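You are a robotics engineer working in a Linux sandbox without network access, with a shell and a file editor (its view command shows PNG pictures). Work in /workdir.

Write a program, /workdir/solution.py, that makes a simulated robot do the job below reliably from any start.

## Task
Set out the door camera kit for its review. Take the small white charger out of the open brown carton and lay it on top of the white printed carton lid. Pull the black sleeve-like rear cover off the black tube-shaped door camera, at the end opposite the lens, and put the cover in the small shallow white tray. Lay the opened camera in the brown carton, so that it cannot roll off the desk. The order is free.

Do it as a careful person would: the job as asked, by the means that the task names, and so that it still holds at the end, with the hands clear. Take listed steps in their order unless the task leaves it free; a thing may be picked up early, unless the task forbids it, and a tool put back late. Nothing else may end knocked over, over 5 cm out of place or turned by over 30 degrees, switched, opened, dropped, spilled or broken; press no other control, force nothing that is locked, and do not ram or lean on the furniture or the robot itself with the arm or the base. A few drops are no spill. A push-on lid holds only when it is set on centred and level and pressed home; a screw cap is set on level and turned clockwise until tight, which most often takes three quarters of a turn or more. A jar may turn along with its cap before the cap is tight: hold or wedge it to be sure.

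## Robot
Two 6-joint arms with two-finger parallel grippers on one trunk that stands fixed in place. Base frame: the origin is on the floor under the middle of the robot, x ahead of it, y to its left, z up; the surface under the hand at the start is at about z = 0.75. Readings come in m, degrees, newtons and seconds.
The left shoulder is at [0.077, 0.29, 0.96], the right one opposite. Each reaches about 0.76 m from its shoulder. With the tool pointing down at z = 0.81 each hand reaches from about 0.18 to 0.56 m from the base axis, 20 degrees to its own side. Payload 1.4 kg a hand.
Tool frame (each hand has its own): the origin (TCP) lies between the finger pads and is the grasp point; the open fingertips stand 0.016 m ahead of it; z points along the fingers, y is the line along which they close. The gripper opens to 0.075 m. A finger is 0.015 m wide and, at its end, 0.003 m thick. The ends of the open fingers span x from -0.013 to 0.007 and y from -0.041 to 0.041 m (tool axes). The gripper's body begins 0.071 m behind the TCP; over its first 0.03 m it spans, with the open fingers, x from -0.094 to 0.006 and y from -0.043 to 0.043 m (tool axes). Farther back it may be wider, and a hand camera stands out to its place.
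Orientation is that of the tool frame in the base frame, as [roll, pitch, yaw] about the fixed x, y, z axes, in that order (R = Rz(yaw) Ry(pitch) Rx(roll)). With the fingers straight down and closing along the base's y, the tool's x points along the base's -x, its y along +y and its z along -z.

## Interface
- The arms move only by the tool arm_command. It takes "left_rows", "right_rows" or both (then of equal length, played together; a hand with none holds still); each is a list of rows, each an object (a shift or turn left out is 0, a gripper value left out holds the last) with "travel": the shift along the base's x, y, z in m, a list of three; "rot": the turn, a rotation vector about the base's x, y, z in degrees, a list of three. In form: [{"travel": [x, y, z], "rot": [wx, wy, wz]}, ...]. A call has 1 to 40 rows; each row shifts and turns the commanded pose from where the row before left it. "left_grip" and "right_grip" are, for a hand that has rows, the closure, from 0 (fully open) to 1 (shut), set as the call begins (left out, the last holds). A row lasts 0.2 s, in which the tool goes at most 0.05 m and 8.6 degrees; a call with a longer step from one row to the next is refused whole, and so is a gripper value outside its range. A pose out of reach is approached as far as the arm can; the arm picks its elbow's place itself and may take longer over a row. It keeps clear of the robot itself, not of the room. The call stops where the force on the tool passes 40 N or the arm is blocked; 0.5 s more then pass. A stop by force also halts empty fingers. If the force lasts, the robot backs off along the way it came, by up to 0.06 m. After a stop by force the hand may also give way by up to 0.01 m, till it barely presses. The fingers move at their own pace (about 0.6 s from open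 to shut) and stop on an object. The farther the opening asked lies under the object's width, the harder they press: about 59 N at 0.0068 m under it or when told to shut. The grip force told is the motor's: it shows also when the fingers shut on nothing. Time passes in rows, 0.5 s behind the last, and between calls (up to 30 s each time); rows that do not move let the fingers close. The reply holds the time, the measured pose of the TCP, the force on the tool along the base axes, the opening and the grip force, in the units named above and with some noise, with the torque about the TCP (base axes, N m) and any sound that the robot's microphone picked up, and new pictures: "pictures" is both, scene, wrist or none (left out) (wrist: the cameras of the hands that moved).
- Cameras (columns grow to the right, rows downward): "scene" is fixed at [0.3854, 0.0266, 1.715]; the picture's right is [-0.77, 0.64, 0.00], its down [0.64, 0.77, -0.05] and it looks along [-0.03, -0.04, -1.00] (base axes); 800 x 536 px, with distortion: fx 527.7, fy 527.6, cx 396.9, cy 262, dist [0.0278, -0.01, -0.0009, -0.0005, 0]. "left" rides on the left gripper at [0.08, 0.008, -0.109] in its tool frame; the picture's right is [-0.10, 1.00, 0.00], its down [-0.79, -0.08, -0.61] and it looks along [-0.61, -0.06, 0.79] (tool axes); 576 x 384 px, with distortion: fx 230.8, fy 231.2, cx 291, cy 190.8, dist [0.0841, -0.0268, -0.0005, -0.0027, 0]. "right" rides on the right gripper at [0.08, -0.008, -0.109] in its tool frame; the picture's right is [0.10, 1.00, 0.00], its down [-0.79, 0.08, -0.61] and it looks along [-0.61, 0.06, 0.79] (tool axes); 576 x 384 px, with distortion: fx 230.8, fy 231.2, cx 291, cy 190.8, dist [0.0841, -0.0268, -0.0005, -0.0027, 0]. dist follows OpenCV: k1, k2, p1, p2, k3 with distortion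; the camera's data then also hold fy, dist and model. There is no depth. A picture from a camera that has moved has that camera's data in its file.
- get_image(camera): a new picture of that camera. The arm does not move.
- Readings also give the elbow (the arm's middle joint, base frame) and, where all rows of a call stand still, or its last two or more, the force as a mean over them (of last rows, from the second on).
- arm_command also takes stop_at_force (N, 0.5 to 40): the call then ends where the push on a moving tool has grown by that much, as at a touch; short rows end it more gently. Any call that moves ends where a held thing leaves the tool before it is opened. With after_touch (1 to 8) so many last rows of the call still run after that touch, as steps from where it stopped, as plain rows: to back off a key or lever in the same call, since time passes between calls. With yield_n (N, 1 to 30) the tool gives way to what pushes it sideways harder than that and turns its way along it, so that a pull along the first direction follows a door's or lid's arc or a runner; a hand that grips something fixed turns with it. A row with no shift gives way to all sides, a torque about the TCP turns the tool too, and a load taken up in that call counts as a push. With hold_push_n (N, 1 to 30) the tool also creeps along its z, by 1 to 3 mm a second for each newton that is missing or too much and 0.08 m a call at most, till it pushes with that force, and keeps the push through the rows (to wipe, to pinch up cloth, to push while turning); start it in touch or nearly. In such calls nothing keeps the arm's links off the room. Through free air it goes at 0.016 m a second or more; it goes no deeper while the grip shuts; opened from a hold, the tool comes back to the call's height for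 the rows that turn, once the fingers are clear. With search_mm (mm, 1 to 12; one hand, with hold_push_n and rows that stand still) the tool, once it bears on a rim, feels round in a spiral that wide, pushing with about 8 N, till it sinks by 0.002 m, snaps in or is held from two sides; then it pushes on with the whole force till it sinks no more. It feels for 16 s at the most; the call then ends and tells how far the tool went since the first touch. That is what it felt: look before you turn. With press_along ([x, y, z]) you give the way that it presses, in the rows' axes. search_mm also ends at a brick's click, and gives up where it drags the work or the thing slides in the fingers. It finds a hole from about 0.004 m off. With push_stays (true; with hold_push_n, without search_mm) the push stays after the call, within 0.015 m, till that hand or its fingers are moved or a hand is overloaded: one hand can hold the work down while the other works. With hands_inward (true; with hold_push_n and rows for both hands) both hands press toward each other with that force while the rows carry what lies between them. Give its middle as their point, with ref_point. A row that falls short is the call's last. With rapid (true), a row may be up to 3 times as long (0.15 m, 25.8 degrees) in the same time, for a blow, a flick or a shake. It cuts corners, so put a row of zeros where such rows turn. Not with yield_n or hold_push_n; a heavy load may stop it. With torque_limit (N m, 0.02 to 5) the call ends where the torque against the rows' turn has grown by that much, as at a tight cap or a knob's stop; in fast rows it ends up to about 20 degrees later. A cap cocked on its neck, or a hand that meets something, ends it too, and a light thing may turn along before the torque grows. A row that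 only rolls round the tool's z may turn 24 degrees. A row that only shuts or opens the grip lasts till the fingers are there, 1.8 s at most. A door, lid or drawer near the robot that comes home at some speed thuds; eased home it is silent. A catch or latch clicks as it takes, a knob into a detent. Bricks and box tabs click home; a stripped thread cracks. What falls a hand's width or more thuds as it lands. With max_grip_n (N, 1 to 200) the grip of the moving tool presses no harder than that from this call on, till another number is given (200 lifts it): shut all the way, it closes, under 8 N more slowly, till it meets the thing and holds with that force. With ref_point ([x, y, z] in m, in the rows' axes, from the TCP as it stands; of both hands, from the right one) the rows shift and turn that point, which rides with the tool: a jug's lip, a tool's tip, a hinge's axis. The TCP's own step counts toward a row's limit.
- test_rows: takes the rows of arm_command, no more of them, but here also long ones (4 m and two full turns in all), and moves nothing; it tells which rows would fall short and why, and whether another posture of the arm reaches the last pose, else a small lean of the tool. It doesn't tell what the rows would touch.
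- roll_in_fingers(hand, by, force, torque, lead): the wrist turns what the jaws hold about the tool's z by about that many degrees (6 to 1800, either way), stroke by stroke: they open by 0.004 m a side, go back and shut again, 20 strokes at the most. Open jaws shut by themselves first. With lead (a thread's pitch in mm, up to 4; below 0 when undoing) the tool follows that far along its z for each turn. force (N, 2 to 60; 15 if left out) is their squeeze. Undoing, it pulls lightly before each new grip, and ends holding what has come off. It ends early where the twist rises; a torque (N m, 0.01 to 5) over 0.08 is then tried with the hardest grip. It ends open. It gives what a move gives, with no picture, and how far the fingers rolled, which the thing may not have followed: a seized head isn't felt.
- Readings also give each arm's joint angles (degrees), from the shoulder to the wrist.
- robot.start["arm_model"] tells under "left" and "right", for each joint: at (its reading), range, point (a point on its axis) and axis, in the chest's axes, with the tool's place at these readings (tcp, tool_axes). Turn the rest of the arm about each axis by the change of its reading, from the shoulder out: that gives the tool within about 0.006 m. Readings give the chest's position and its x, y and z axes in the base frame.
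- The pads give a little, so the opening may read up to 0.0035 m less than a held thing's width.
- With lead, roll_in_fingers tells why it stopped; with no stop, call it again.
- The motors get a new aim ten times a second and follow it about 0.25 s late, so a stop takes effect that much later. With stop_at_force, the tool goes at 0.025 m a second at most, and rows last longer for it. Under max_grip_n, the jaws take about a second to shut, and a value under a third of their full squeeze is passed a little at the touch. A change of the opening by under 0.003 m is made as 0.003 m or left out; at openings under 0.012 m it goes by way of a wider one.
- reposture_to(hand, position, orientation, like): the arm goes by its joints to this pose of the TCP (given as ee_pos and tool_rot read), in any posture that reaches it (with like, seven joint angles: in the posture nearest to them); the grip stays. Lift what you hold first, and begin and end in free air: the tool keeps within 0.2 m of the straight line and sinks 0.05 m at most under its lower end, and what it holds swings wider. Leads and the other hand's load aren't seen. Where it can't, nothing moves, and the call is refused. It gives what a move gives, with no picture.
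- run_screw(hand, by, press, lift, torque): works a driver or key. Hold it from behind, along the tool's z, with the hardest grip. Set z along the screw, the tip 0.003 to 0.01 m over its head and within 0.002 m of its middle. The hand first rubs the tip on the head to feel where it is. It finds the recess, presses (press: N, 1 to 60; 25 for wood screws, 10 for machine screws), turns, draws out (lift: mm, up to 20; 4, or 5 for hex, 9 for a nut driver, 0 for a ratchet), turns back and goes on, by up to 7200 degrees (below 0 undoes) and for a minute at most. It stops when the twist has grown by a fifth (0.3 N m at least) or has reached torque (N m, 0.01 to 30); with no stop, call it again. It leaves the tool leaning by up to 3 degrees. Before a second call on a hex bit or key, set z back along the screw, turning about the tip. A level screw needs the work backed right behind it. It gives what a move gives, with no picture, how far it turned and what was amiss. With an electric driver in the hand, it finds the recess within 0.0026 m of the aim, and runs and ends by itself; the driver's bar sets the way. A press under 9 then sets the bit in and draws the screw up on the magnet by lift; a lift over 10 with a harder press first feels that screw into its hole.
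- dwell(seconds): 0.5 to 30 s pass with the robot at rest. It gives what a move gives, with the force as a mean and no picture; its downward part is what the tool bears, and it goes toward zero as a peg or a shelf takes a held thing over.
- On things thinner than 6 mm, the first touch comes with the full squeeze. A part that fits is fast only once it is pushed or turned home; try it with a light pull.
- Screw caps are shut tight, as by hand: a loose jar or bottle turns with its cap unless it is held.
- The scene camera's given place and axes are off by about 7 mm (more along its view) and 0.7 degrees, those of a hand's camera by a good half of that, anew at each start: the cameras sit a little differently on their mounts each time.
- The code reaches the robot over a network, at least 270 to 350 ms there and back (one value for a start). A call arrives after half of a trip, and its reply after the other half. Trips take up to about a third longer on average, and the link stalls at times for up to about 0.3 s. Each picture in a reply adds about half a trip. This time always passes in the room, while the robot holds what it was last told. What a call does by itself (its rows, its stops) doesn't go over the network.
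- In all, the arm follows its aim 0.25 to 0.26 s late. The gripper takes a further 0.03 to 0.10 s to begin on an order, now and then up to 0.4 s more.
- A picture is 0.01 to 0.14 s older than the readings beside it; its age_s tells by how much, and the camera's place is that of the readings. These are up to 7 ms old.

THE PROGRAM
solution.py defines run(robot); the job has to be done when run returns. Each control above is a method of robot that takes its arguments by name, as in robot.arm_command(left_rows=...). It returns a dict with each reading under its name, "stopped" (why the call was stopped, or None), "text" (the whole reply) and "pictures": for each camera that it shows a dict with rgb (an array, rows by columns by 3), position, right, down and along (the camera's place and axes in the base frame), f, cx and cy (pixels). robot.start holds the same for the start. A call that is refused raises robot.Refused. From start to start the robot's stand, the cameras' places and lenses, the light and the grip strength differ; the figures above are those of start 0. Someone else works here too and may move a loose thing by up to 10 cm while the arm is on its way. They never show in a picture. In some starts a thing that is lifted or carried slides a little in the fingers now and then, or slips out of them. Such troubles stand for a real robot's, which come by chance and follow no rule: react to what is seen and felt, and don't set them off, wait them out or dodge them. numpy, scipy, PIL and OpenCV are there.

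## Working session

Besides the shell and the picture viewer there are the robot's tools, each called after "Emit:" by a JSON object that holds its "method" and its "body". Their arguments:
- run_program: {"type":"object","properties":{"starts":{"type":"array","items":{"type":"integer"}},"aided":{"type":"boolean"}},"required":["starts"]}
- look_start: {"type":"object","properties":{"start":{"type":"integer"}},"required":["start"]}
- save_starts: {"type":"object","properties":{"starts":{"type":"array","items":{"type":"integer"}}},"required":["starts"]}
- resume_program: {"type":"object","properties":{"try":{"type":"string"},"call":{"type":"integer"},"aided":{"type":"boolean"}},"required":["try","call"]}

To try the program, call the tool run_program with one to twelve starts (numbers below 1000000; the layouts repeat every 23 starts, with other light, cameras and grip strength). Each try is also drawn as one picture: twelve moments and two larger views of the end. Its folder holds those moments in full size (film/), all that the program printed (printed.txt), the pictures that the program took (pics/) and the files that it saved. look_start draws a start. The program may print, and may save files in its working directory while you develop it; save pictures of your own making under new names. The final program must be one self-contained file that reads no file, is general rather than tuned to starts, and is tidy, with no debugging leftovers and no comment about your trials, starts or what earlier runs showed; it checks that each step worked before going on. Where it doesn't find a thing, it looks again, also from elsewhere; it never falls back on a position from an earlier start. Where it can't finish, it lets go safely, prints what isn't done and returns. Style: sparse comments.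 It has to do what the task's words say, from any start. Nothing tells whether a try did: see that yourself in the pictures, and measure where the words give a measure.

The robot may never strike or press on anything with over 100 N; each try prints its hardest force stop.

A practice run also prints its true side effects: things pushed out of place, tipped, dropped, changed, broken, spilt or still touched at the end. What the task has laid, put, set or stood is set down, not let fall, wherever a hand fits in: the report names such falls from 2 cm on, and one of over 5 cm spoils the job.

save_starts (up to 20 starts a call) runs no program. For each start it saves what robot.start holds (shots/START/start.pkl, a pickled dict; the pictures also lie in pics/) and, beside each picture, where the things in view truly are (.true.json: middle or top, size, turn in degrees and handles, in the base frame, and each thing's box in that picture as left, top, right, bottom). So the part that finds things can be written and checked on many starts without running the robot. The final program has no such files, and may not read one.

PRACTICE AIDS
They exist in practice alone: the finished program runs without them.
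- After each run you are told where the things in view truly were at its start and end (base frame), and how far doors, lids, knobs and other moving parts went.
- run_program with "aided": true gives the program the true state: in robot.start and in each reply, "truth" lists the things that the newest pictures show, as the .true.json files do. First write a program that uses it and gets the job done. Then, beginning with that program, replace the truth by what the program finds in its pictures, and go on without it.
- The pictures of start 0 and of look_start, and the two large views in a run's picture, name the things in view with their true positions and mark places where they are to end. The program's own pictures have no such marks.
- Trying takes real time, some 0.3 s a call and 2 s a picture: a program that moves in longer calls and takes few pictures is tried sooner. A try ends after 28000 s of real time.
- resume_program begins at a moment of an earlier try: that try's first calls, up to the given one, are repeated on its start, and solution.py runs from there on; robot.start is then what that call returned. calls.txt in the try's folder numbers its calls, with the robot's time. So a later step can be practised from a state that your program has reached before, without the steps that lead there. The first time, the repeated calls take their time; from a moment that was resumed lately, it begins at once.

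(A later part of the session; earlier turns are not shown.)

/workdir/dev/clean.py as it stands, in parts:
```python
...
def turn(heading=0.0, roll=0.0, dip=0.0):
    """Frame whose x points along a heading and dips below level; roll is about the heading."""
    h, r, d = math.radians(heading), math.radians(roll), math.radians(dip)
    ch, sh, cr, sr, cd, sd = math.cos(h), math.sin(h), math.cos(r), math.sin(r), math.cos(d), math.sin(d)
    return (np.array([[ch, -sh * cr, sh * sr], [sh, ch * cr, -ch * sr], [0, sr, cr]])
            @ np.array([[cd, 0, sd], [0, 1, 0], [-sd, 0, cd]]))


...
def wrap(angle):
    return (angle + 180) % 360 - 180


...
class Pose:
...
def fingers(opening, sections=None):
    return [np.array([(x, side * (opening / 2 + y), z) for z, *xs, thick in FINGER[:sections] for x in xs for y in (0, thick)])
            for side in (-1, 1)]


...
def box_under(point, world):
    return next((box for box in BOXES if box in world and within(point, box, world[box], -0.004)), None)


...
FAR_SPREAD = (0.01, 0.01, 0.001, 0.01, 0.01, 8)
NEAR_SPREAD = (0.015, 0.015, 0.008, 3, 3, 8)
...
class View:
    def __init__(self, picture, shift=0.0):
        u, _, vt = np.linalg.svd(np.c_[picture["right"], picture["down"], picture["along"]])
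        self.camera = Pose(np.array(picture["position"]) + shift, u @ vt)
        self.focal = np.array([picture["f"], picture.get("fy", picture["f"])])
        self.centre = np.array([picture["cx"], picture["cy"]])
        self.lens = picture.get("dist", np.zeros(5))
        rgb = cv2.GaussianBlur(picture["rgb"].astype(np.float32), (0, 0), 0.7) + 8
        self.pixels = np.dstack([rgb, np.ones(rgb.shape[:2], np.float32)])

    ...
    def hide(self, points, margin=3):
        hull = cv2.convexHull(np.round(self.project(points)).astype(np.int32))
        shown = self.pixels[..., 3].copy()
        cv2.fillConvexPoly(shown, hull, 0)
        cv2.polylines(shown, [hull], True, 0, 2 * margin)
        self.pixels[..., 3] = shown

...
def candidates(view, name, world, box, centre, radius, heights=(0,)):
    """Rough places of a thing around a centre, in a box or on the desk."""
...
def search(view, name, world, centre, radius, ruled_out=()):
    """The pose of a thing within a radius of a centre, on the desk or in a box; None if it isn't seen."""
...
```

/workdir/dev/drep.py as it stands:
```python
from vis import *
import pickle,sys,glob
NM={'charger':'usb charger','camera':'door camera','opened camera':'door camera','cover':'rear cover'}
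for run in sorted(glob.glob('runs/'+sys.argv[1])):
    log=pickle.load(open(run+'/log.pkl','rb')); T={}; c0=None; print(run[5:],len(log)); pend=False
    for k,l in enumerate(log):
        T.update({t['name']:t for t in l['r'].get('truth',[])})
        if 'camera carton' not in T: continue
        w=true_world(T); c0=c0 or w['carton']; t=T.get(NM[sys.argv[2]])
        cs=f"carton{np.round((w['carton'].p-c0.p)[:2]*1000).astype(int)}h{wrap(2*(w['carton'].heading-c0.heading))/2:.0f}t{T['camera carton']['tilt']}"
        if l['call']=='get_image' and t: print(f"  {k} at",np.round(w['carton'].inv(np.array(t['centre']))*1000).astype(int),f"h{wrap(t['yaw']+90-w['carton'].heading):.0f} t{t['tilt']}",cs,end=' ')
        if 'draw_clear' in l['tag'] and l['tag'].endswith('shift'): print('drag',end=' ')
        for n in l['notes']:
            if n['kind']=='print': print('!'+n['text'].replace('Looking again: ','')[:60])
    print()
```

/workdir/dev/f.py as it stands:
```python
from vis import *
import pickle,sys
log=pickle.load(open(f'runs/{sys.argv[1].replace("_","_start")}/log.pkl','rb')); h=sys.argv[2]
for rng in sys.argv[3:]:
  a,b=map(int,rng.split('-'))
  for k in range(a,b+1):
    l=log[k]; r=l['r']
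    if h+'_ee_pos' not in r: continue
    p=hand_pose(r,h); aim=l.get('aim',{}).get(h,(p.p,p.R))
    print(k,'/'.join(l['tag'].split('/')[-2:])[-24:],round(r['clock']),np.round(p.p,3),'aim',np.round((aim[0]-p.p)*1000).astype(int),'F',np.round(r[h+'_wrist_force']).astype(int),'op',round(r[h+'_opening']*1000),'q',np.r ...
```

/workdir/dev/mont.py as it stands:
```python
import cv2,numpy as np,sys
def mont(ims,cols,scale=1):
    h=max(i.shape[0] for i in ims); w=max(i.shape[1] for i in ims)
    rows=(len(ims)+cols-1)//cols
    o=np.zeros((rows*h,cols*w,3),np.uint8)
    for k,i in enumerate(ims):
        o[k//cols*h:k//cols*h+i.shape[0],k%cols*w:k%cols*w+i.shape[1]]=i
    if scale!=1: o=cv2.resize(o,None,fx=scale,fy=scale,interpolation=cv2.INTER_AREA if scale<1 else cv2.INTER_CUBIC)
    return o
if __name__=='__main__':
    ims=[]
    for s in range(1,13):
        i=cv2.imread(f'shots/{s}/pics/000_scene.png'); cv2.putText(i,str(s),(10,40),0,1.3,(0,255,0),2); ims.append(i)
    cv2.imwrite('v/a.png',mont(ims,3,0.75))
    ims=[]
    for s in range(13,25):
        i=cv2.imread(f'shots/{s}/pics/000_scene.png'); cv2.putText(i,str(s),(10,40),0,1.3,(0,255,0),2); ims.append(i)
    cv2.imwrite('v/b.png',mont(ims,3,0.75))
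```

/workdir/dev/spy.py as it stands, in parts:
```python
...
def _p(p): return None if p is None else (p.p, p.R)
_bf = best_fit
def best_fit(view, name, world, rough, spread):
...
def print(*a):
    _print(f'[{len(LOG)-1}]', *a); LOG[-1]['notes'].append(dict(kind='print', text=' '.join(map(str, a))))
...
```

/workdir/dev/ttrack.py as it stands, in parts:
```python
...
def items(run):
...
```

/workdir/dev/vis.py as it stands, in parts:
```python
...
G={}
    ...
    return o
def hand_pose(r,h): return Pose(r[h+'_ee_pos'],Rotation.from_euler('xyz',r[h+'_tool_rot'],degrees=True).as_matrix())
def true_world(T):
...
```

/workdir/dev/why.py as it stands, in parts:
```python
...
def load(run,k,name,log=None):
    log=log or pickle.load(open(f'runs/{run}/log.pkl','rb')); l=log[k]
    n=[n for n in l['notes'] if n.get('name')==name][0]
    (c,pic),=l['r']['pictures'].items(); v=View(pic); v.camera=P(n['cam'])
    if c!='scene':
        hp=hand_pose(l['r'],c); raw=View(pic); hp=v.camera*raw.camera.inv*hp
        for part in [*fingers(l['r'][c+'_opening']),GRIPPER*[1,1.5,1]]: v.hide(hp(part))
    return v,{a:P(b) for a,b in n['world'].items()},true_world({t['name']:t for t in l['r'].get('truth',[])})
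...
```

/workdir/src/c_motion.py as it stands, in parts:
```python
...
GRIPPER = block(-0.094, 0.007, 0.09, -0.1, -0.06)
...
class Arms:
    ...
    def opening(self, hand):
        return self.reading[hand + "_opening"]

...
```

Emit:
{"method": "run_program", "body": {"starts": [3,60,61,63], "aided": true}}

```text
start 3: the program ran to its end; ended at 461 s after 153 calls; force stops 0; side effects: charger was dropped, not set down; picture: runs/028_start3/film.png
truly, at the start (base frame, m): usb charger middle [0.539, 0.111, 0.779], turned -135.0 degrees; carton lid middle [0.29, -0.106, 0.761], turned -135.0 degrees; door camera middle [0.467, -0.018, 0.767], turned 131.0 degrees; camera carton middle [0.551, 0.1, 0.775], turned -135.0 degrees; fisheye lens middle [0.437, -0.047, 0.765], turned -19.0 degrees; focus ring middle [0.444, -0.04, 0.765], turned to 60.0 degrees (shut 0.0, open 120.0); camera antenna middle [0.441, -0.026, 0.757], turned to 0.9 degrees (shut 0.0, open 90.0); rear cover middle [0.485, -0.002, 0.769], turned 131.0 degrees; parts tray middle [0.587, -0.134, 0.755], turned -135.0 degrees; usb cable middle [0.651, -0.251, 0.755]; twist tie middle [0.659, -0.252, 0.756]; power bank middle [0.294, -0.514, 0.761], turned -65.0 degrees
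truly, at the end (base frame, m): usb charger middle [0.548, 0.079, 0.771], turned 175.0 degrees; carton lid middle [0.29, -0.106, 0.761], turned -135.0 degrees; door camera middle [0.467, -0.018, 0.767], turned 131.0 degrees; camera carton middle [0.54, 0.094, 0.775], turned -136.0 degrees; power bank button middle [0.277, -0.537, 0.773], slid to -0.0 (shut 0.0, open 0.002); power bank middle [0.294, -0.514, 0.761], turned -65.0 degrees; caution sign middle [0.569, -0.56, 0.81], turned 179.0 degrees; pen middle [0.141, -0.764, 0.755], turned -115.0 degrees; back leaf middle [0.568, -0.59, 0.81], turned to 28.0 degrees (shut 0.0, open 28.0); stubby screwdriver middle [0.191, -0.856, 0.766], turned -25.0 degrees
truly, parts that move: focus ring turns from 0 (shut) to 120 (open) degrees: 60 at the start, 60 to 60 on the way, 60 at the end; camera antenna turns from 0 (shut) to 90 (open) degrees: 0.9 at the start, 0.9 to 0.9 on the way, 0.9 at the end; back leaf turns from 0 (shut) to 28 (open) degrees: 28 at the start, 28 to 28 on the way, 28 at the end; left mouse button turns from 0 (shut) to 2 (open) degrees: -0 at the start, -0 to -0 on the way, -0 at the end; scroll wheel turns from 0 (shut) to 360 (open) degrees: -0 at the start, -0 to -0 on the way, -0 at the end; right mouse button turns from 0 (shut) to 2 (open) degrees: -0 at the start, -0 to -0 on the way, -0 at the end; down arrow key slides from 0 (shut) to 2 (open) mm: -0 at the start, -0 to -0 on the way, -0 at the end; left arrow key slides from 0 (shut) to 2 (open) mm: -0 at the start, -0 to -0 on the way, -0 at the end
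[16] Looking again: DROPPED.
[31] Looking again: DROPPED.
[47] Looking again: DROPPED.
[58] Looking again: the charger does not lie under the hand as expected.
[69] Looking again: the charger does not lie under the hand as expected.
[80] Looking again: the charger does not lie under the hand as expected.
[91] Looking again: the charger does not lie under the hand as expected.
[98] Looking again: the charger does not lie under the hand as expected.
[109] Looking again: the charger does not lie under the hand as expected.
[116] Looking again: the charger does not lie under the hand as expected.
[123] Looking again: the charger does not lie under the hand as expected.
[130] Looking again: the charger does not lie under the hand as expected.
[137] Looking again: the charger does not lie under the hand as expected.
[144] Looking again: the charger does not lie under the hand as expected.
[151] Looking again: the charger does not lie under the hand as expected.
[153] Not done: the charger is not in or on the lid.
[153] Not done: the camera is not opened.
calls 154 cpu 73

start 60: the program ran to its end; ended at 588 s after 243 calls; force stops 0; side effects: charger was dropped, not set down; picture: runs/028_start60/film.png
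truly, at the start (base frame, m): usb charger middle [0.539, 0.182, 0.779], turned -135.0 degrees; carton lid middle [0.29, -0.035, 0.761], turned -135.0 degrees; door camera middle [0.467, 0.052, 0.767], turned 131.0 degrees; camera carton middle [0.551, 0.171, 0.775], turned -135.0 degrees; fisheye lens middle [0.437, 0.023, 0.765], turned -19.0 degrees; focus ring middle [0.444, 0.03, 0.765], turned to 60.0 degrees (shut 0.0, open 120.0); camera antenna middle [0.441, 0.045, 0.757], turned to 0.9 degrees (shut 0.0, open 90.0); rear cover middle [0.485, 0.069, 0.769], turned 131.0 degrees; parts tray middle [0.587, -0.064, 0.755], turned -135.0 degrees; power bank middle [0.294, -0.443, 0.761], turned -65.0 degrees
truly, at the end (base frame, m): usb charger middle [0.288, -0.034, 0.783], turned -44.0 degrees; carton lid middle [0.29, -0.035, 0.761], turned -135.0 degrees; door camera middle [0.467, 0.052, 0.767], turned 131.0 degrees; camera carton middle [0.56, 0.2, 0.775], turned -151.0 degrees; power bank button middle [0.277, -0.467, 0.773], slid to -0.0 (shut 0.0, open 0.002); power bank middle [0.294, -0.443, 0.761], turned -65.0 degrees; mains switch middle [0.301, -0.66, 0.795], turned to -11.0 degrees (shut -11.0, open 11.0); pen middle [0.141, -0.693, 0.755], turned -115.0 degrees; stubby screwdriver middle [0.191, -0.785, 0.766], turned -25.0 degrees; caution sign middle [0.569, -0.489, 0.81], turned 179.0 degrees; back leaf middle [0.568, -0.519, 0.81], turned to 28.0 degrees (shut 0.0, open 28.0); usb stick middle [0.283, -0.849, 0.754], turned -105.0 degrees
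truly, parts that move: focus ring turns from 0 (shut) to 120 (open) degrees: 60 at the start, 60 to 60 on the way, 60 at the end; camera antenna turns from 0 (shut) to 90 (open) degrees: 0.9 at the start, 0.9 to 0.9 on the way, 0.9 at the end; mains switch turns from -11 (shut) to 11 (open) degrees: -11 at the start, -11 to -11 on the way, -11 at the end; back leaf turns from 0 (shut) to 28 (open) degrees: 28 at the start, 28 to 28 on the way, 28 at the end; power bank button slides from 0 (shut) to 2 (open) mm: -0 at the start, -0 to -0 on the way, -0 at the end; left mouse button turns from 0 (shut) to 2 (open) degrees: -0 at the start, -0 to -0 on the way, -0 at the end; scroll wheel turns from 0 (shut) to 360 (open) degrees: -0 at the start, -0 to -0 on the way, -0 at the end; right mouse button turns from 0 (shut) to 2 (open) degrees: -0 at the start, -0 to -0 on the way, -0 at the end
[15] Looking again: the fingers shut to 0 mm, which is not the charger.
[28] Looking again: the fingers did not get round the charger.
[42] Looking again: DROPPED.
[58] Looking again: DROPPED.
[74] Looking again: DROPPED.
[83] Looking again: the charger does not lie under the hand as expected.
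[92] Looking again: the charger does not lie under the hand as expected.
[101] Looking again: the charger does not lie under the hand as expected.
[110] Looking again: the charger does not lie under the hand as expected.
[119] Looking again: the charger does not lie under the hand as expected.
[132] Looking again: the fingers did not get round the charger.
[141] Looking again: the charger does not lie under the hand as expected.
[157] Looking again: DROPPED.
[171] Looking again: DROPPED.
[184] Looking again: the fingers did not get round the charger.
[195] Looking again: the fingers did not get round the charger.
[216] Looking again: DROPPED.
[243] Not done: the camera is not opened.
calls 244 cpu 59

start 61: the program ran to its end; ended at 791 s after 281 calls; force stops 0; side effects: carton was pushed out of place; carton was dropped, not set down; charger was dropped, not set down; picture: runs/028_start61/film.png
truly, at the start (base frame, m): usb charger middle [0.575, 0.217, 0.779], turned -135.0 degrees; carton lid middle [0.325, 0.0, 0.761], turned -135.0 degrees; door camera middle [0.503, 0.088, 0.767], turned 131.0 degrees; camera carton middle [0.586, 0.206, 0.775], turned -135.0 degrees; camera antenna middle [0.477, 0.08, 0.757], turned to 0.9 degrees (shut 0.0, open 90.0); focus ring middle [0.479, 0.066, 0.765], turned to 60.0 degrees (shut 0.0, open 120.0); fisheye lens middle [0.472, 0.059, 0.765], turned -19.0 degrees; rear cover middle [0.52, 0.105, 0.769], turned 131.0 degrees; power bank middle [0.329, -0.408, 0.761], turned -65.0 degrees; power bank button middle [0.312, -0.431, 0.773], slid to -0.0 (shut 0.0, open 0.002); parts tray middle [0.622, -0.028, 0.755], turned -135.0 degrees
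truly, at the end (base frame, m): usb charger middle [0.629, 0.152, 0.762], turned 144.0 degrees; carton lid middle [0.325, 0.0, 0.761], turned -135.0 degrees; door camera middle [0.503, 0.088, 0.767], turned 131.0 degrees; camera carton middle [0.641, 0.133, 0.775], turned -126.0 degrees; power bank button middle [0.312, -0.431, 0.773], slid to -0.0 (shut 0.0, open 0.002); mains switch middle [0.337, -0.625, 0.795], turned to -11.0 degrees (shut -11.0, open 11.0); power bank middle [0.329, -0.408, 0.761], turned -65.0 degrees; pen middle [0.177, -0.658, 0.755], turned -115.0 degrees; stubby screwdriver middle [0.226, -0.749, 0.766], turned -25.0 degrees; back leaf middle [0.604, -0.484, 0.81], turned to 28.0 degrees (shut 0.0, open 28.0); caution sign middle [0.604, -0.454, 0.81], turned 179.0 degrees
truly, parts that move: camera antenna turns from 0 (shut) to 90 (open) degrees: 0.9 at the start, 0.9 to 0.9 on the way, 0.9 at the end; focus ring turns from 0 (shut) to 120 (open) degrees: 60 at the start, 60 to 60 on the way, 60 at the end; power bank button slides from 0 (shut) to 2 (open) mm: -0 at the start, -0 to -0 on the way, -0 at the end; back leaf turns from 0 (shut) to 28 (open) degrees: 28 at the start, 28 to 28 on the way, 28 at the end; left mouse button turns from 0 (shut) to 2 (open) degrees: -0 at the start, -0 to -0 on the way, -0 at the end; right mouse button turns from 0 (shut) to 2 (open) degrees: -0 at the start, -0 to -0 on the way, -0 at the end; down arrow key slides from 0 (shut) to 2 (open) mm: -0 at the start, -0 to -0 on the way, -0 at the end; left arrow key slides from 0 (shut) to 2 (open) mm: -0 at the start, -0 to -0 on the way, -0 at the end
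[14] Looking again: DROPPED.
[20] Looking again: the charger is not where it was thought to be.
[37] The charger is nowhere to be seen.
[37] Looking again: the charger was not found.
[41] Looking again: the charger is not where it was thought to be.
[58] The charger is nowhere to be seen.
[58] Looking again: the charger was not found.
[77] Looking again: DROPPED.
[93] Looking again: DROPPED.
[107] Looking again: DROPPED.
[127] Looking again: DROPPED.
[144] Looking again: the fingers had no room round the charger.
[161] Looking again: the fingers had no room round the charger.
[178] Looking again: the fingers had no room round the charger.
[189] Looking again: the charger does not lie under the hand as expected.
[205] Looking again: the fingers had no room round the charger.
[222] Looking again: the fingers had no room round the charger.
[239] Looking again: the fingers had no room round the charger.
[250] Looking again: the charger does not lie under the hand as expected.
[258] Looking again: the charger is not where it was thought to be.
[262] Looking again: the charger is not where it was thought to be.
[279] The charger is nowhere to be seen.
[279] Looking again: the charger was not found.
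[281] Not done: the charger is not in or on the lid.
[281] Not done: the camera is not opened.
calls 282 cpu 107

start 63: the program ran to its end; ended at 290 s after 124 calls; force stops 0; side effects: charger was dropped, not set down; picture: runs/028_start63/film.png
truly, at the start (base frame, m): usb charger middle [0.575, 0.217, 0.779], turned -135.0 degrees; carton lid middle [0.325, 0.0, 0.761], turned -135.0 degrees; door camera middle [0.503, 0.088, 0.767], turned 131.0 degrees; camera carton middle [0.586, 0.206, 0.775], turned -135.0 degrees; fisheye lens middle [0.472, 0.059, 0.765], turned -19.0 degrees; focus ring middle [0.48, 0.066, 0.765], turned to 60.0 degrees (shut 0.0, open 120.0); camera antenna middle [0.477, 0.08, 0.757], turned to 0.9 degrees (shut 0.0, open 90.0); rear cover middle [0.521, 0.105, 0.769], turned 131.0 degrees; power bank middle [0.329, -0.408, 0.761], turned -65.0 degrees; power bank button middle [0.312, -0.431, 0.773], slid to -0.0 (shut 0.0, open 0.002); parts tray middle [0.622, -0.028, 0.755], turned -135.0 degrees
truly, at the end (base frame, m): usb charger middle [0.324, 0.002, 0.783], turned 135.0 degrees; carton lid middle [0.325, 0.0, 0.761], turned -135.0 degrees; door camera middle [0.489, 0.075, 0.767], turned 117.0 degrees; camera carton middle [0.597, 0.235, 0.775], turned -129.0 degrees; power bank button middle [0.312, -0.431, 0.773], slid to -0.0 (shut 0.0, open 0.002); mains switch middle [0.336, -0.625, 0.795], turned to -11.0 degrees (shut -11.0, open 11.0); power bank middle [0.329, -0.408, 0.761], turned -65.0 degrees; pen middle [0.177, -0.658, 0.755], turned -115.0 degrees; stubby screwdriver middle [0.226, -0.75, 0.766], turned -25.0 degrees; usb stick middle [0.318, -0.813, 0.754],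 turned -105.0 degrees; back leaf middle [0.604, -0.484, 0.81], turned to 28.0 degrees (shut 0.0, open 28.0); caution sign middle [0.604, -0.454, 0.81], turned 179.0 degrees
truly, parts that move: focus ring turns from 0 (shut) to 120 (open) degrees: 60 at the start, 59.9 to 60 on the way, 59.9 at the end; camera antenna turns from 0 (shut) to 90 (open) degrees: 0.9 at the start, 0.9 to 1.3 on the way, 0.9 at the end; power bank button slides from 0 (shut) to 2 (open) mm: -0 at the start, -0 to -0 on the way, -0 at the end; back leaf turns from 0 (shut) to 28 (open) degrees: 28 at the start, 28 to 28 on the way, 28 at the end; left mouse button turns from 0 (shut) to 2 (open) degrees: -0 at the start, -0 to -0 on the way, -0 at the end; right mouse button turns from 0 (shut) to 2 (open) degrees: -0 at the start, -0 to -0 on the way, -0 at the end; down arrow key slides from 0 (shut) to 2 (open) mm: -0 at the start, -0 to -0 on the way, -0 at the end; left arrow key slides from 0 (shut) to 2 (open) mm: -0 at the start, -0 to -0 on the way, -0 at the end
[14] Looking again: DROPPED.
[30] Looking again: DROPPED.
[44] Looking again: DROPPED.
[58] Looking again: DROPPED.
[76] Looking again: DROPPED.
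[90] Looking again: DROPPED.
[97] Looking again: the charger does not lie under the hand as expected.
[124] Not done: the camera is not opened.
calls 125 cpu 27
```

```bash
cd /workdir && python3 dev/drep.py '028_*' charger | uniq -f2 | cut -c1-200; cat dev/show.py
```

```text
028_start3 154
  2 at [-1 16 29] h-90 t31 carton[0 0]h0t0 !DROPPED.
  18 at [-10  -5  12] h-74 t90 carton[-6  4]h1t0 !DROPPED.
  33 at [-11  -5  12] h109 t90 carton[-10  -2]h1t0 !DROPPED.
  49 at [ -4 -16  21] h-138 t90 carton[-13  -5]h0t0 !the charger does not lie under the hand as expected.
  100 at [ -5 -16  21] h-138 t90 carton[-12  -5]h0t0 !the charger does not lie under the hand as expected.
  111 at [ -4 -16  21] h-138 t90 carton[-12  -6]h0t0 !the charger does not lie under the hand as expected.
  139 at [ -4 -16  21] h-139 t90 carton[-12  -6]h0t0 !the charger does not lie under the hand as expected.
  146 at [ -5 -16  21] h-139 t90 carton[-11  -6]h-1t0 !the charger does not lie under the hand as expected.
  153 at [ -5 -16  21] h-139 t90 carton[-11  -6]h-1t0 !Not done: the charger is not in or on the lid.
!Not done: the camera is not opened.

  2 at [-1 16 29] h-90 t31 carton[0 0]h0t0 !the fingers shut to 0 mm, which is not the charger.
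  17 at [ 4  6 12] h-94 t90 carton[-1  1]h1t0 !the fingers did not get round the charger.
  30 at [ 3  6 12] h-93 t90 carton[5 7]h-2t0 !DROPPED.
  44 at [-14  -8  12] h95 t90 carton[ 2 12]h-3t0 !DROPPED.
  60 at [-29  -5  12] h106 t90 carton[ 4 10]h-2t0 !DROPPED.
  76 at [-28  -3  20] h148 t90 carton[-1  0]h-1t0 !the charger does not lie under the hand as expected.
  85 at [-28  -3  20] h163 t90 carton[-6 -3]h-3t0 !the charger does not lie under the hand as expected.
  94 at [-28  -3  20] h176 t90 carton[1 3]h-4t0 !the charger does not lie under the hand as expected.
  103 at [-28  -4  20] h164 t90 carton[-3  1]h-5t0 !the charger does not lie under the hand as expected.
  112 at [-29  -3  20] h163 t90 carton[-4  0]h-5t0 !the charger does not lie under the hand as expected.
  121 at [-29  -3  20] h163 t90 carton[-4  0]h-5t0 !the fingers did not get round the charger.
  134 at [-29  -3  20] h150 t90 carton[18  9]h-13t0 !the charger does not lie under the hand as expected.
  143 at [-30  -4  20] h166 t90 carton[14  7]h-15t0 !DROPPED.
  159 at [-6  7 12] h89 t90 carton[11 -4]h-13t0 !DROPPED.
  173 at [-8  8 12] h-149 t90 carton[7 8]h-18t0 !the fingers did not get round the charger.
  186 at [-3  1 12] h-149 t90 carton[ 3 29]h-16t0 !the fingers did not get round the charger.
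  197 at [-3  1 12] h-149 t90 carton[ 9 28]h-16t0 !DROPPED.
  218 at [-167   40   11] h152 t90 carton[ 9 29]h-16t0   243 at [-351  -73   33] h17 t90 carton[ 9 29]h-16t0 !Not done: the camera is not opened.

  2 at [ 0 16 29] h-90 t31 carton[0 0]h0t0 !DROPPED.
  16 at [-53   2  20] h132 t90 carton[-9  6]h0t0 !the charger is not where it was thought to be.
  22 at [-53   2  20] h132 t90 carton[-9  6]h0t0 !The charger is nowhere to be seen.
!the charger was not found.
  39 at [-53   2  20] h132 t90 carton[-9  6]h0t0 !the charger is not where it was thought to be.
  43 at [-53   2  20] h132 t90 carton[-9  6]h0t0 !The charger is nowhere to be seen.
!the charger was not found.
  60 at [-53   2  20] h132 t90 carton[-9  6]h0t0 !DROPPED.
  79 at [-22   3  12] h-89 t90 carton[11 40]h11t0 !DROPPED.
  95 at [-128   16   11] h114 t90 carton[ 8 42]h11t0 !DROPPED.
  109 at [29 15 12] h5 t90 carton[ 8 42]h10t0 !DROPPED.
  129 at [19 20 12] h-173 t90 carton[-2 46]h8t0 drag drag !the fingers had no room round the charger.
  146 at [19 21 12] h-174 t90 carton[ 0 22]h9t0 drag drag !the fingers had no room round the charger.
  163 at [19 21 12] h-173 t90 carton[9 1]h9t0 drag drag !the fingers had no room round the charger.
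  180 at [19 21 12] h-173 t90 carton[ 13 -18]h12t0 !the charger does not lie under the hand as expected.
  191 at [19 21 12] h-173 t90 carton[ 13 -18]h12t0 drag drag !the fingers had no room round the charger.
  207 at [15 22 12] h-180 t90 carton[ 21 -39]h13t0 drag drag !the fingers had no room round the charger.
  224 at [ 7 22 12] h-180 t90 carton[ 36 -52]h17t0 drag drag !the fingers had no room round the charger.
  241 at [ 8 21 12] h-180 t90 carton[ 55 -73]h9t0 !the charger does not lie under the hand as expected.
  252 at [ 8 21 12] h-180 t90 carton[ 55 -73]h9t0 !the charger is not where it was thought to be.
  264 at [ 8 21 12] h-180 t90 carton[ 55 -73]h9t0 !The charger is nowhere to be seen.
!the charger was not found.
  281 at [ 8 21 12] h-180 t90 carton[ 55 -73]h9t0 !Not done: the charger is not in or on the lid.
!Not done: the camera is not opened.

  2 at [ 0 16 29] h-90 t31 carton[0 0]h0t0 !DROPPED.
  16 at [-155  108   19] h81 t90 carton[-4  3]h0t0 !DROPPED.
  32 at [-98  21  19] h-31 t90 carton[-4  3]h0t0 !DROPPED.
  46 at [-11   9  12] h-88 t90 carton[1 1]h2t0 !DROPPED.
  60 at [-101  -11   11] h-114 t90 carton[10 27]h6t0 !DROPPED.
  78 at [-146   62   11] h83 t90 carton[11 29]h6t0 !DROPPED.
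  92 at [-129   55   11] h-180 t90 carton[11 29]h6t0 !the charger does not lie under the hand as expected.
  99 at [-186  106   11] h178 t90 carton[11 29]h6t0   124 at [-353   66   33] h174 t90 carton[11 29]h6t0 !Not done: the camera is not opened.

from vis import *
import pickle,sys
def P(t): return None if t is None else Pose(*t)
ims=[]
for a in sys.argv[1:]:
    run,ks=a.split(':'); log=pickle.load(open(f'runs/{run.replace("_","_start")}/log.pkl','rb'))
    for k in map(int,ks.split(',')):
        l=log[k]
        n=[n for n in l['notes'] if n.get('pose') is not None and 'cam' in n][-1]
        c=list(l['r']['pictures'])[0]; v=View(l['r']['pictures'][c]); v.camera=P(n['cam']); p=P(n['pose'])
        m=(lambda *a,n=n:(n['pts'],)) if 'pts' in n else edges(n.get('name','charger'))
        ims.append(draw(v,[(m,p,(0,255,0))],size=400,label=f"{run}:{k} {n['score']:.2f}"))
while len(ims)%4 and len(ims)>4: ims.append(ims[0]*0)
cv2.imwrite('v/a.png',np.vstack([np.hstack(ims[i:i+4]) for i in range(0,len(ims),4)]))
```

```bash
cd /workdir && python3 dev/lv.py 028_start60 2 28 | cut -c1-200; python3 dev/f.py 028_60 left 8-15 22-28;  python3 dev/lv.py 028_start3 49 70 | cut -c1-200; python3 dev/show.py 028_60:4,7,9,19,22,24 028_3:49,51,53,55,58 028_60:76,78,83 028_61:18,20
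```

```text
2 survey/view  |carton 0.76 d[10 -2 0] h0 |carton 0.76 d[10 -2 0] h0 |lid 0.94 d[11 -1 0] h0 |lid 0.94 d[11 -1 0] h0 |tray 0.93 [ 0.598 -0.064  0.75 ] |tray 0.93 [ 0.598 -0.064  0.75 ] |onlid 0.00 |ch
4 pick:charger/plan_grasp/confirm/inspect:charger/view  |carton 0.64 d[-3 -4 -4] h2 |charge 1.03 d[-7 8 -3] h3  
7 pick:charger/follow/view  |charge 0.97 d[-3 5 -2] h4  
9 pick:charger/follow/view  |charge 0.98 d[-2 5 -2] h4  
15 pick:charger/grip  !!Looking again: the fingers shut to 0 mm, which is not the charger.  
17 survey/view  |carton 0.73 d[10 -1 0] h-0 |lid 0.94 d[11 -1 0] h0 |tray 0.93 [ 0.598 -0.064  0.75 ] |charge 0.95 d[ 9 -1 1] h0 |camera 0.86 [0.478 0.052 0.767]  
19 pick:charger/plan_grasp/confirm/inspect:charger/view  |carton 0.64 d[-9 -1 9] h2 |charge 1.00 d[-10  4  7] h2  
22 pick:charger/follow/view  |charge 0.91 d[-7 6 6] h2  
24 pick:charger/follow/view  |charge 0.91 d[-5 6 4] h2  
8 pick:charger/settle 22 [0.529 0.195 0.822] aim [-2  2 -6] F [1 0 0] op 68 q [ 14  60   0  51  65  88 -28] 
9 follow/view 23 [0.525 0.196 0.814] aim [1 0 3] F [0 0 0] op 68 q [ 14  59   0  53  63  88 -28] 
10 sink/settle 24 [0.532 0.193 0.813] aim [-2  1 -6] F [5 0 2] op 68 q [ 14  60   0  52  63  88 -27] 
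11 sink/settle 26 [0.527 0.195 0.792] aim [-1  1 -4] F [-1  0  2] op 68 q [ 14  62   0  52  62  88 -27] 
12 sink/settle 27 [0.528 0.195 0.788] aim [0 0 2] F [ 9 -2 -1] op 68 q [ 14  62   0  53  60  88 -27] 
13 sink/settle 28 [0.527 0.195 0.789] aim [ 2 -1  7] F [ 9 -2  0] op 68 q [ 14  62   0  53  61  88 -27] 
14 pick:charger/grip 30 [0.527 0.195 0.79 ] aim [1 0 6] F [ 7 -1 -1] op 0 q [ 14  62   0  53  61  88 -27] 
15 pick:charger/grip 32 [0.527 0.195 0.789] aim [ 1 -1  7] F [0 0 0] op 68 q [ 14  62   0  53  61  88 -27] 
22 follow/view 51 [0.525 0.197 0.833] aim [ 1  0 -4] F [-5  1  0] op 68 q [ 15  65   0  38  76  90 -31] 
23 pick:charger/settle 53 [0.527 0.199 0.816] aim [  0   0 -21] F [-1  0  6] op 68 q [ 15  67   0  38  75  90 -31] 
24 follow/view 54 [0.527 0.199 0.816] aim [  0   0 -21] F [ 0 -1  7] op 68 q [ 15  67   0  38  75  90 -31] 
25 sink/settle 56 [0.527 0.199 0.814] aim [  2   1 -51] F [-7  2 14] op 68 q [ 15  67   0  40  74  90 -31] 
26 pick:charger 58 [0.527 0.199 0.816] aim [  2   1 -19] F [-9  3  4] op 68 q [ 15  66   0  40  74  90 -31] 
27 pick:charger 59 [0.527 0.198 0.815] aim [  1   2 -19] F [-4  1  5] op 44 q [ 15  66   0  40  73  90 -31] 
28 sink/settle 61 [0.528 0.198 0.814] aim [  2   3 -48] F [-7  1 14] op 44 q [ 15  67   0  39  74  90 -31] 
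49 survey/view  |carton 0.74 d[2 4 0] h-0 |lid 0.96 d[1 7 0] h-0 |tray 0.94 [ 0.587 -0.129  0.75 ] |onlid 0.00 |charge 0.78 d[ 6 8 -8] h7 |camera 0.82 [ 0.468 -0.012  0.767]  
51 pick:charger/plan_grasp/confirm/inspect:charger/view  |carton 0.66 d[ 5 -21  7] h-1 |carton 0.46 d[-23 -40 -4] h28 |charge 0.78 d[ 4 -4 9] h-128 |charge 0.78 d[ 4 -4 9] h-128  
53 pick:charger/plan_grasp/confirm/inspect:charger/view  |carton 0.65 d[ 6 -18  6] h-1 |charge 0.89 d[ 4 -6 1] h0  
55 pick:charger/plan_grasp/confirm/inspect:charger/view  |carton 0.65 d[ 5 -21  6] h-1 |charge 0.85 d[ 3 -18 -8] h0  
58 pick:charger/follow/view  |charge 0.54 d[ 5 -29 -15] h-0 !!Looking again: the charger does not lie under the hand as expected.  
60 survey/view  |carton 0.74 d[2 4 0] h-0 |lid 0.96 d[1 7 0] h-0 |tray 0.94 [ 0.587 -0.129  0.75 ] |charge 0.84 d[ 6 8 -8] h7 |camera 0.82 [ 0.467 -0.012  0.767]  
62 pick:charger/plan_grasp/confirm/inspect:charger/view  |carton 0.65 d[ 5 -21  7] h-1 |carton 0.50 d[-28 -59 -9] h29 |charge 0.80 d[ 3 -2 14] h-116 |charge 0.80 d[ 3 -2 14] h-116  
64 pick:charger/plan_grasp/confirm/inspect:charger/view  |carton 0.65 d[ 5 -18  6] h-1 |charge 0.90 d[ 4 -6 2] h1  
66 pick:charger/plan_grasp/confirm/inspect:charger/view  |carton 0.65 d[ 5 -21  7] h-1 |charge 0.86 d[ 2 -18 -6] h-3  
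69 pick:charger/follow/view  |charge 0.49 d[10 -3 1] h-2 !!Looking again: the charger does not lie under the hand as expected.  
```

View /workdir/v/a.png

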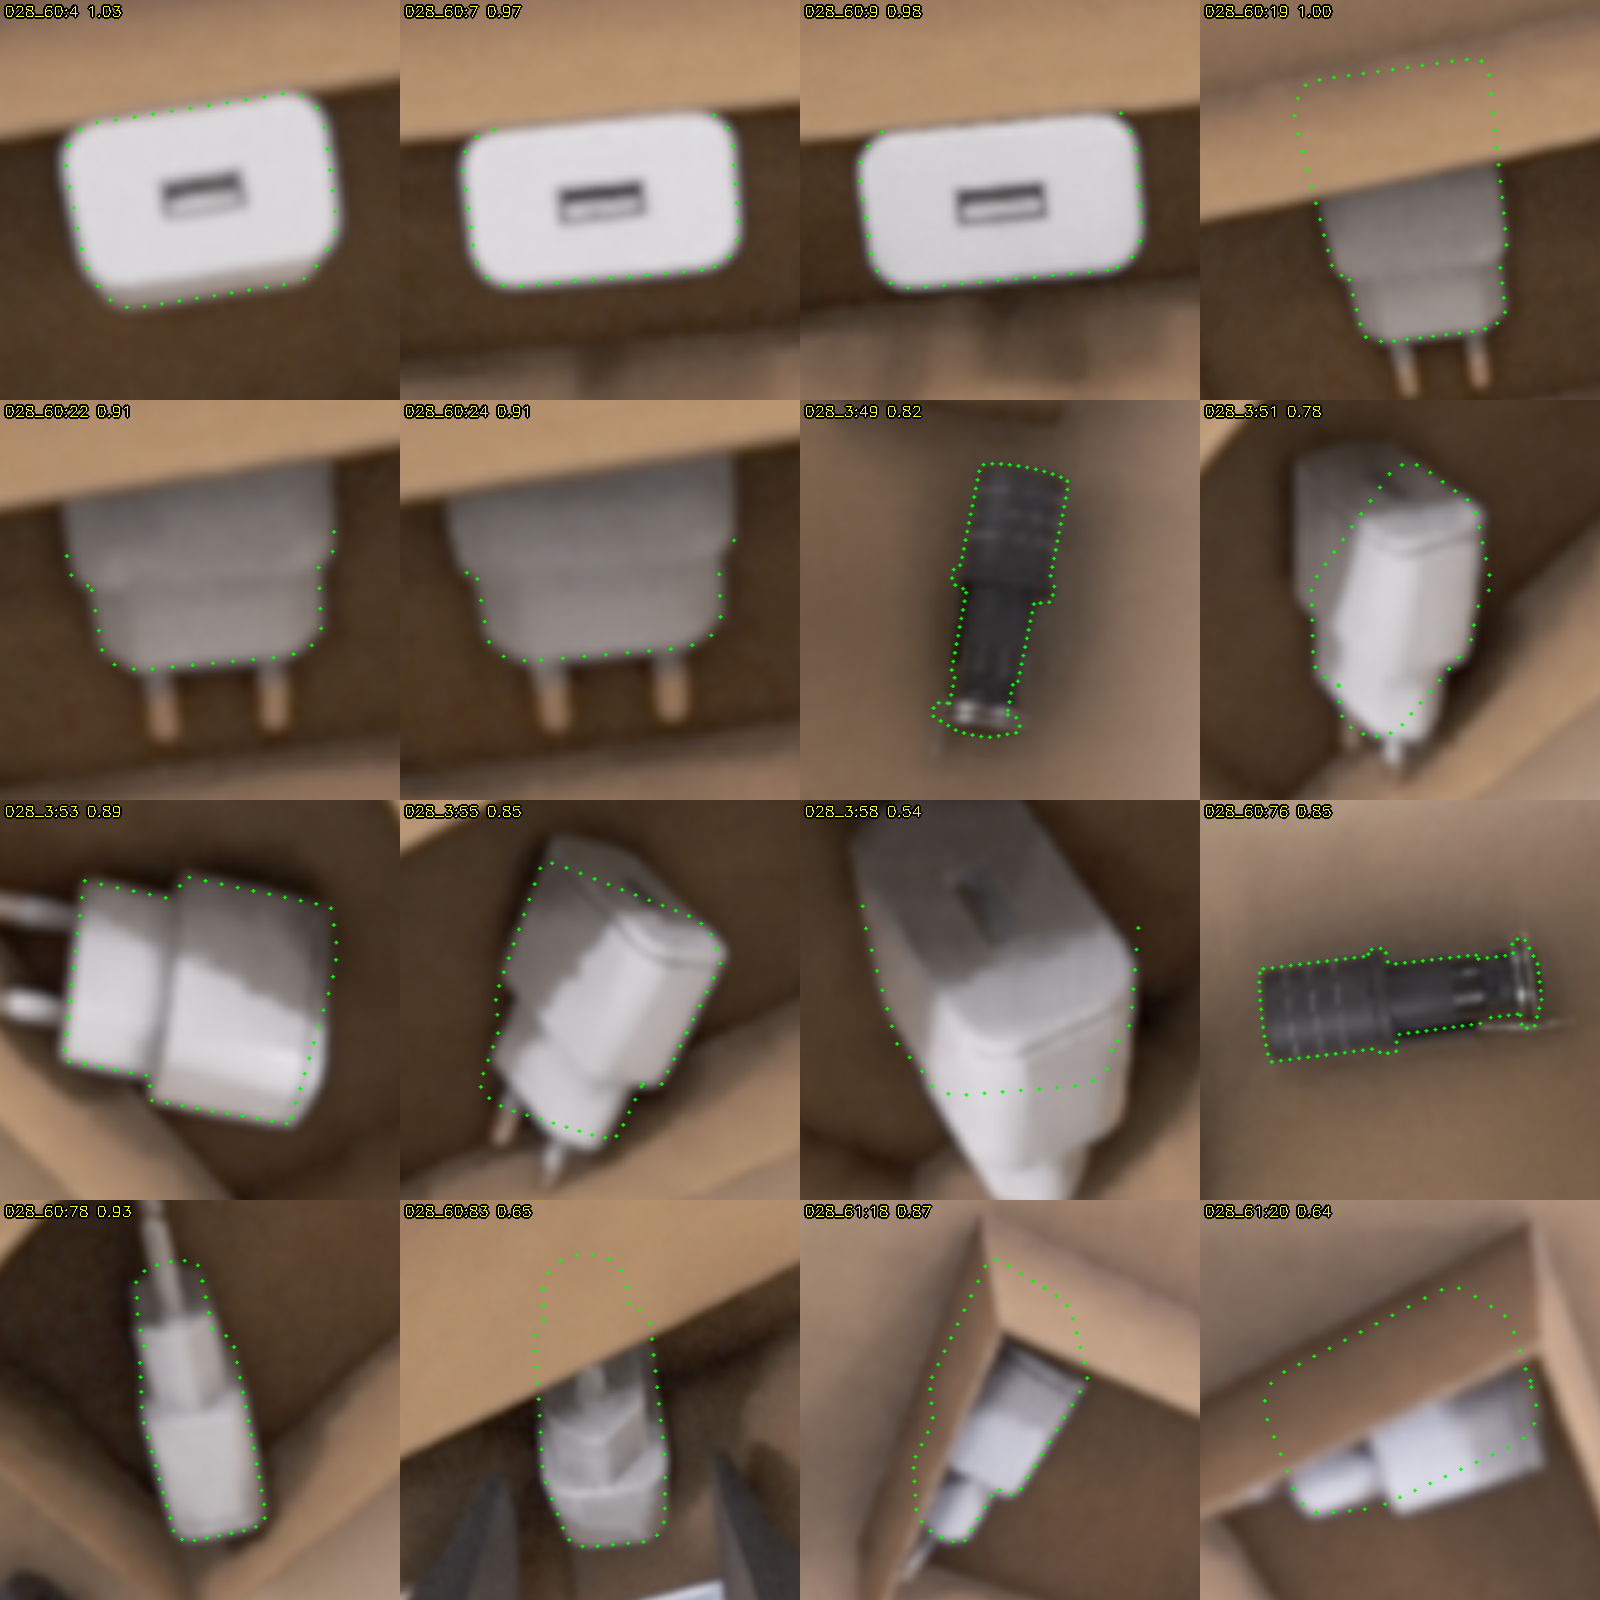

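```bash
cd /workdir && python3 - <<'E'
import pickle,numpy as np
for run,ks in (('028_start60',range(7,16)),('025_start60',range(7,14))):
  log=pickle.load(open(f'runs/{run}/log.pkl','rb'))
  for k in ks:
    l=log[k]; r=l['r']; T={t['name']:t for t in r.get('truth',[])}
    print(k,l['tag'][-12:],r['left_ee_pos'],r['left_tool_rot'],[(T[n]['centre'],T[n]['tilt']) for n in ('usb charger','camera carton') if n in T])
E
cat > dev/tpost.py <<'E'
from vis import *
import pickle,sys,glob,multiprocessing as mp
def P(t): return None if t is None else Pose(*t)
cases=[]
for run in sorted(sum([glob.glob('runs/'+g) for g in sys.argv[1:]],[])):
    log=pickle.load(open(run+'/log.pkl','rb')); T={}; seen=set()
    for k,l in enumerate(log):
        T.update({t['name']:t for t in l['r'].get('truth',[])})
        ns=[n for n in l['notes'] if n['kind']=='fit' and n['name']=='charger' and 'world' in n]
        if not ns or 'usb charger' not in T or 'hunt' in l['tag']: continue
        t=T['usb charger']; w=true_world(T); z=t['centre'][2]
        if z>0.78 or t['tilt']!=90: continue
        cam,pic=list(l['r']['pictures'].items())[0]
        key=(tuple(np.round(np.array(t['centre'])/.006)),round(t['yaw']/8),tuple(np.round(np.array(pic['position'])/.03)))
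        if key in seen: continue
        seen.add(key)
        cases.append((run[5:].replace('start','')+':'+str(k),cam,pic,ns[0],Pose(t['centre'],turn(t['yaw']+90,90*(z>.766))),box_under(w['charger'].p,w),[l['r'].get(cam+x) for x in ('_ee_pos','_tool_rot','_opening')]))
def one(c):
    tag,cam,pic,n,true,box,h=c; v=View(pic); v.camera=P(n['cam']); w={a:P(b) for a,b in n['world'].items()}; w.pop('charger',None)
    if cam!='scene':
        hp=Pose(h[0],Rotation.from_euler('xyz',h[1],degrees=True).as_matrix())
        for part in [*fingers(h[2]),GRIPPER*[1,1.5,1]]: v.hide(hp(part))
    rec=[]
    def f(*a): r=BF(*a); rec.append(r); return r
    G['best_fit']=f; search(v,'charger',w,true.p,0.06)
    s,p=rec[0]
    ok=p is not None and abs(wrap(p.heading-true.heading))<15 and (abs(p.R[2,2])>.7)==(abs(true.R[2,2])>.7) and abs(p.R[2,0])<.3
    near=[r for r in candidates(v,'charger',w,box,true.p,0.04,(-0.012,0,0.012) if box is None and cam!='scene' else (0,)) if abs(wrap(r[1].heading-true.heading))<16 and abs(r[1].R[2,0])<.3 and (abs(r[1].R[2,2])>.7)==(abs(true.R[2,2])>.7)]
    s2=BF(v,'charger',w,near,FAR_SPREAD if cam=='scene' else NEAR_SPREAD)[0]
    return tag,cam=='scene',box,abs(true.R[2,2])<.7,ok,s,s2
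BF=G['best_fit']
with mp.Pool(2) as p: r=p.map(one,cases)
import collections
C=collections.defaultdict(list)
for x in r: C[('scene' if x[1] else 'hand',x[2],'edge' if x[3] else 'flat')].append(x)
for k,v in sorted(C.items(),key=str): print(k,sum(x[4] for x in v),'/',len(v),'min ok',min([round(x[5],2) for x in v if x[4]],default=None),' '.join(f'{x[0]}({x[5]:.2f}|{x[6]:.2f})' for x in v if not x[4]))
E
export OMP_NUM_THREADS=1; head -18 dev/vis.py; time python3 dev/tpost.py '028_*'
```

```text
7 /follow/view [0.5224, 0.1978, 0.8444] [-179.6, 4.6, 137.3] [([0.539, 0.182, 0.779], 31), ([0.551, 0.171, 0.775], 0)]
8 arger/settle [0.5289, 0.1949, 0.8225] [179.9, 5.5, 137.5] [([0.539, 0.182, 0.779], 31), ([0.551, 0.171, 0.775], 0)]
9 /follow/view [0.5254, 0.196, 0.8138] [-179.9, 5.1, 137.5] [([0.539, 0.182, 0.779], 31), ([0.551, 0.171, 0.775], 0)]
10 /sink/settle [0.5316, 0.1933, 0.8128] [179.7, 6.1, 138.4] [([0.539, 0.182, 0.779], 31), ([0.551, 0.171, 0.775], 0)]
11 /sink/settle [0.527, 0.1952, 0.7918] [-179.6, 4.3, 138.9] [([0.539, 0.182, 0.779], 32), ([0.55, 0.171, 0.775], 0)]
12 /sink/settle [0.5279, 0.1952, 0.7877] [-179.9, 4.7, 138.8] [([0.54, 0.182, 0.779], 32), ([0.55, 0.171, 0.775], 0)]
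13 /sink/settle [0.5267, 0.1948, 0.7888] [-179.7, 4.5, 138.9] [([0.545, 0.176, 0.762], 90), ([0.55, 0.171, 0.775], 0)]
14 charger/grip [0.5274, 0.1946, 0.7898] [180.0, 4.7, 138.8] [([0.548, 0.179, 0.762], 90), ([0.55, 0.172, 0.775], 0)]
15 charger/grip [0.5274, 0.1948, 0.7894] [-179.9, 4.6, 138.9] [([0.548, 0.179, 0.762], 90), ([0.55, 0.172, 0.775], 0)]
7 /follow/view [0.5242, 0.1971, 0.8473] [179.9, 5.0, 136.6] [([0.539, 0.182, 0.779], 31), ([0.551, 0.171, 0.775], 0)]
8 arger/settle [0.5282, 0.1953, 0.819] [180.0, 5.1, 137.8] [([0.539, 0.182, 0.779], 31), ([0.551, 0.171, 0.775], 0)]
9 /follow/view [0.5279, 0.1952, 0.8186] [-180.0, 5.0, 137.9] [([0.539, 0.182, 0.779], 31), ([0.551, 0.171, 0.775], 0)]
10 /sink/settle [0.527, 0.1959, 0.8056] [-180.0, 5.1, 137.9] [([0.539, 0.182, 0.779], 31), ([0.551, 0.171, 0.775], 0)]
11 /sink/settle [0.5278, 0.195, 0.7931] [-180.0, 5.0, 137.9] [([0.539, 0.182, 0.779], 31), ([0.551, 0.171, 0.775], 0)]
12 charger/grip [0.5274, 0.1954, 0.7922] [-179.9, 4.9, 138.0] [([0.54, 0.182, 0.779], 31), ([0.551, 0.171, 0.775], 0)]
13 t:lid/travel [0.3088, -0.0288, 0.9018] [-179.4, 9.7, 45.6] [([0.296, -0.044, 0.887], 34), ([0.55, 0.172, 0.775], 0)]
import os,cv2,numpy as np
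G={}
for f in ('a_head','b_vision','c_motion'): exec(compile(open(f'src/{f}.py').read(),f,'exec'),G)
globals().update({k:v for k,v in G.items() if not k.startswith('__')})
def draw(view,items,half=None,size=480,label='',gamma=.6,centre=None):
    """items: list of (model,pose,colour)"""
    im=(255*(np.clip(view.pixels[:,:,2::-1]-8,0,255)/255.)**gamma)
    im=(im*(0.7+0.3*view.pixels[:,:,3:])).astype(np.uint8)
    P=[view.project(m(p,view.camera.p,0.003)[0]) for m,p,_ in items]
    allp=np.vstack(P); c=(allp.min(0)+allp.max(0))/2 if centre is None else np.array(centre); h=half or np.ptp(allp,axis=0).max()*0.62+6
    s=size/(2*h); M=np.array([[s,0,size/2-s*c[0]],[0,s,size/2-s*c[1]]])
    o=cv2.warpAffine(im,M,(size,size),flags=cv2.INTER_CUBIC)
    for q,(_,_,col) in zip(P,items):
        for u in q@M[:,:2].T+M[:,2]:
            if np.abs(u).max()<5000: cv2.circle(o,(int(u[0]*16),int(u[1]*16)),20,col,-1,cv2.LINE_AA,4)
    cv2.putText(o,label,(4,16),0,0.5,(0,0,0),3); cv2.putText(o,label,(4,16),0,0.5,(0,255,255),1)
    return o
def hand_pose(r,h): return Pose(r[h+'_ee_pos'],Rotation.from_euler('xyz',r[h+'_tool_rot'],degrees=True).as_matrix())Traceback (most recent call last):
  File "/workdir/dev/tpost.py", line 32, in <module>
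    with mp.Pool(2) as p: r=p.map(one,cases)
                            ~~~~~^^^^^^^^^^^
    return self._map_async(func, iterable, mapstar, chunksize).get()
           ~~~~~~~~~~~~~~~~~~~~~~~~~~~~~~~~~~~~~~~~~~~~~~~~~~~~~~~^^
    raise self._value
    put(task)
    ~~~^^^^^^
    self._send_bytes(_ForkingPickler.dumps(obj))
                     ~~~~~~~~~~~~~~~~~~~~~^^^^^
    cls(buf, protocol).dump(obj)
    ~~~~~~~~~~~~~~~~~~~~~~~^^^^^
_pickle.PicklingError: Can't pickle <class 'Pose'>: attribute lookup Pose on builtins failed

real	0m0.697s
user	0m0.492s
sys	0m0.208s
```

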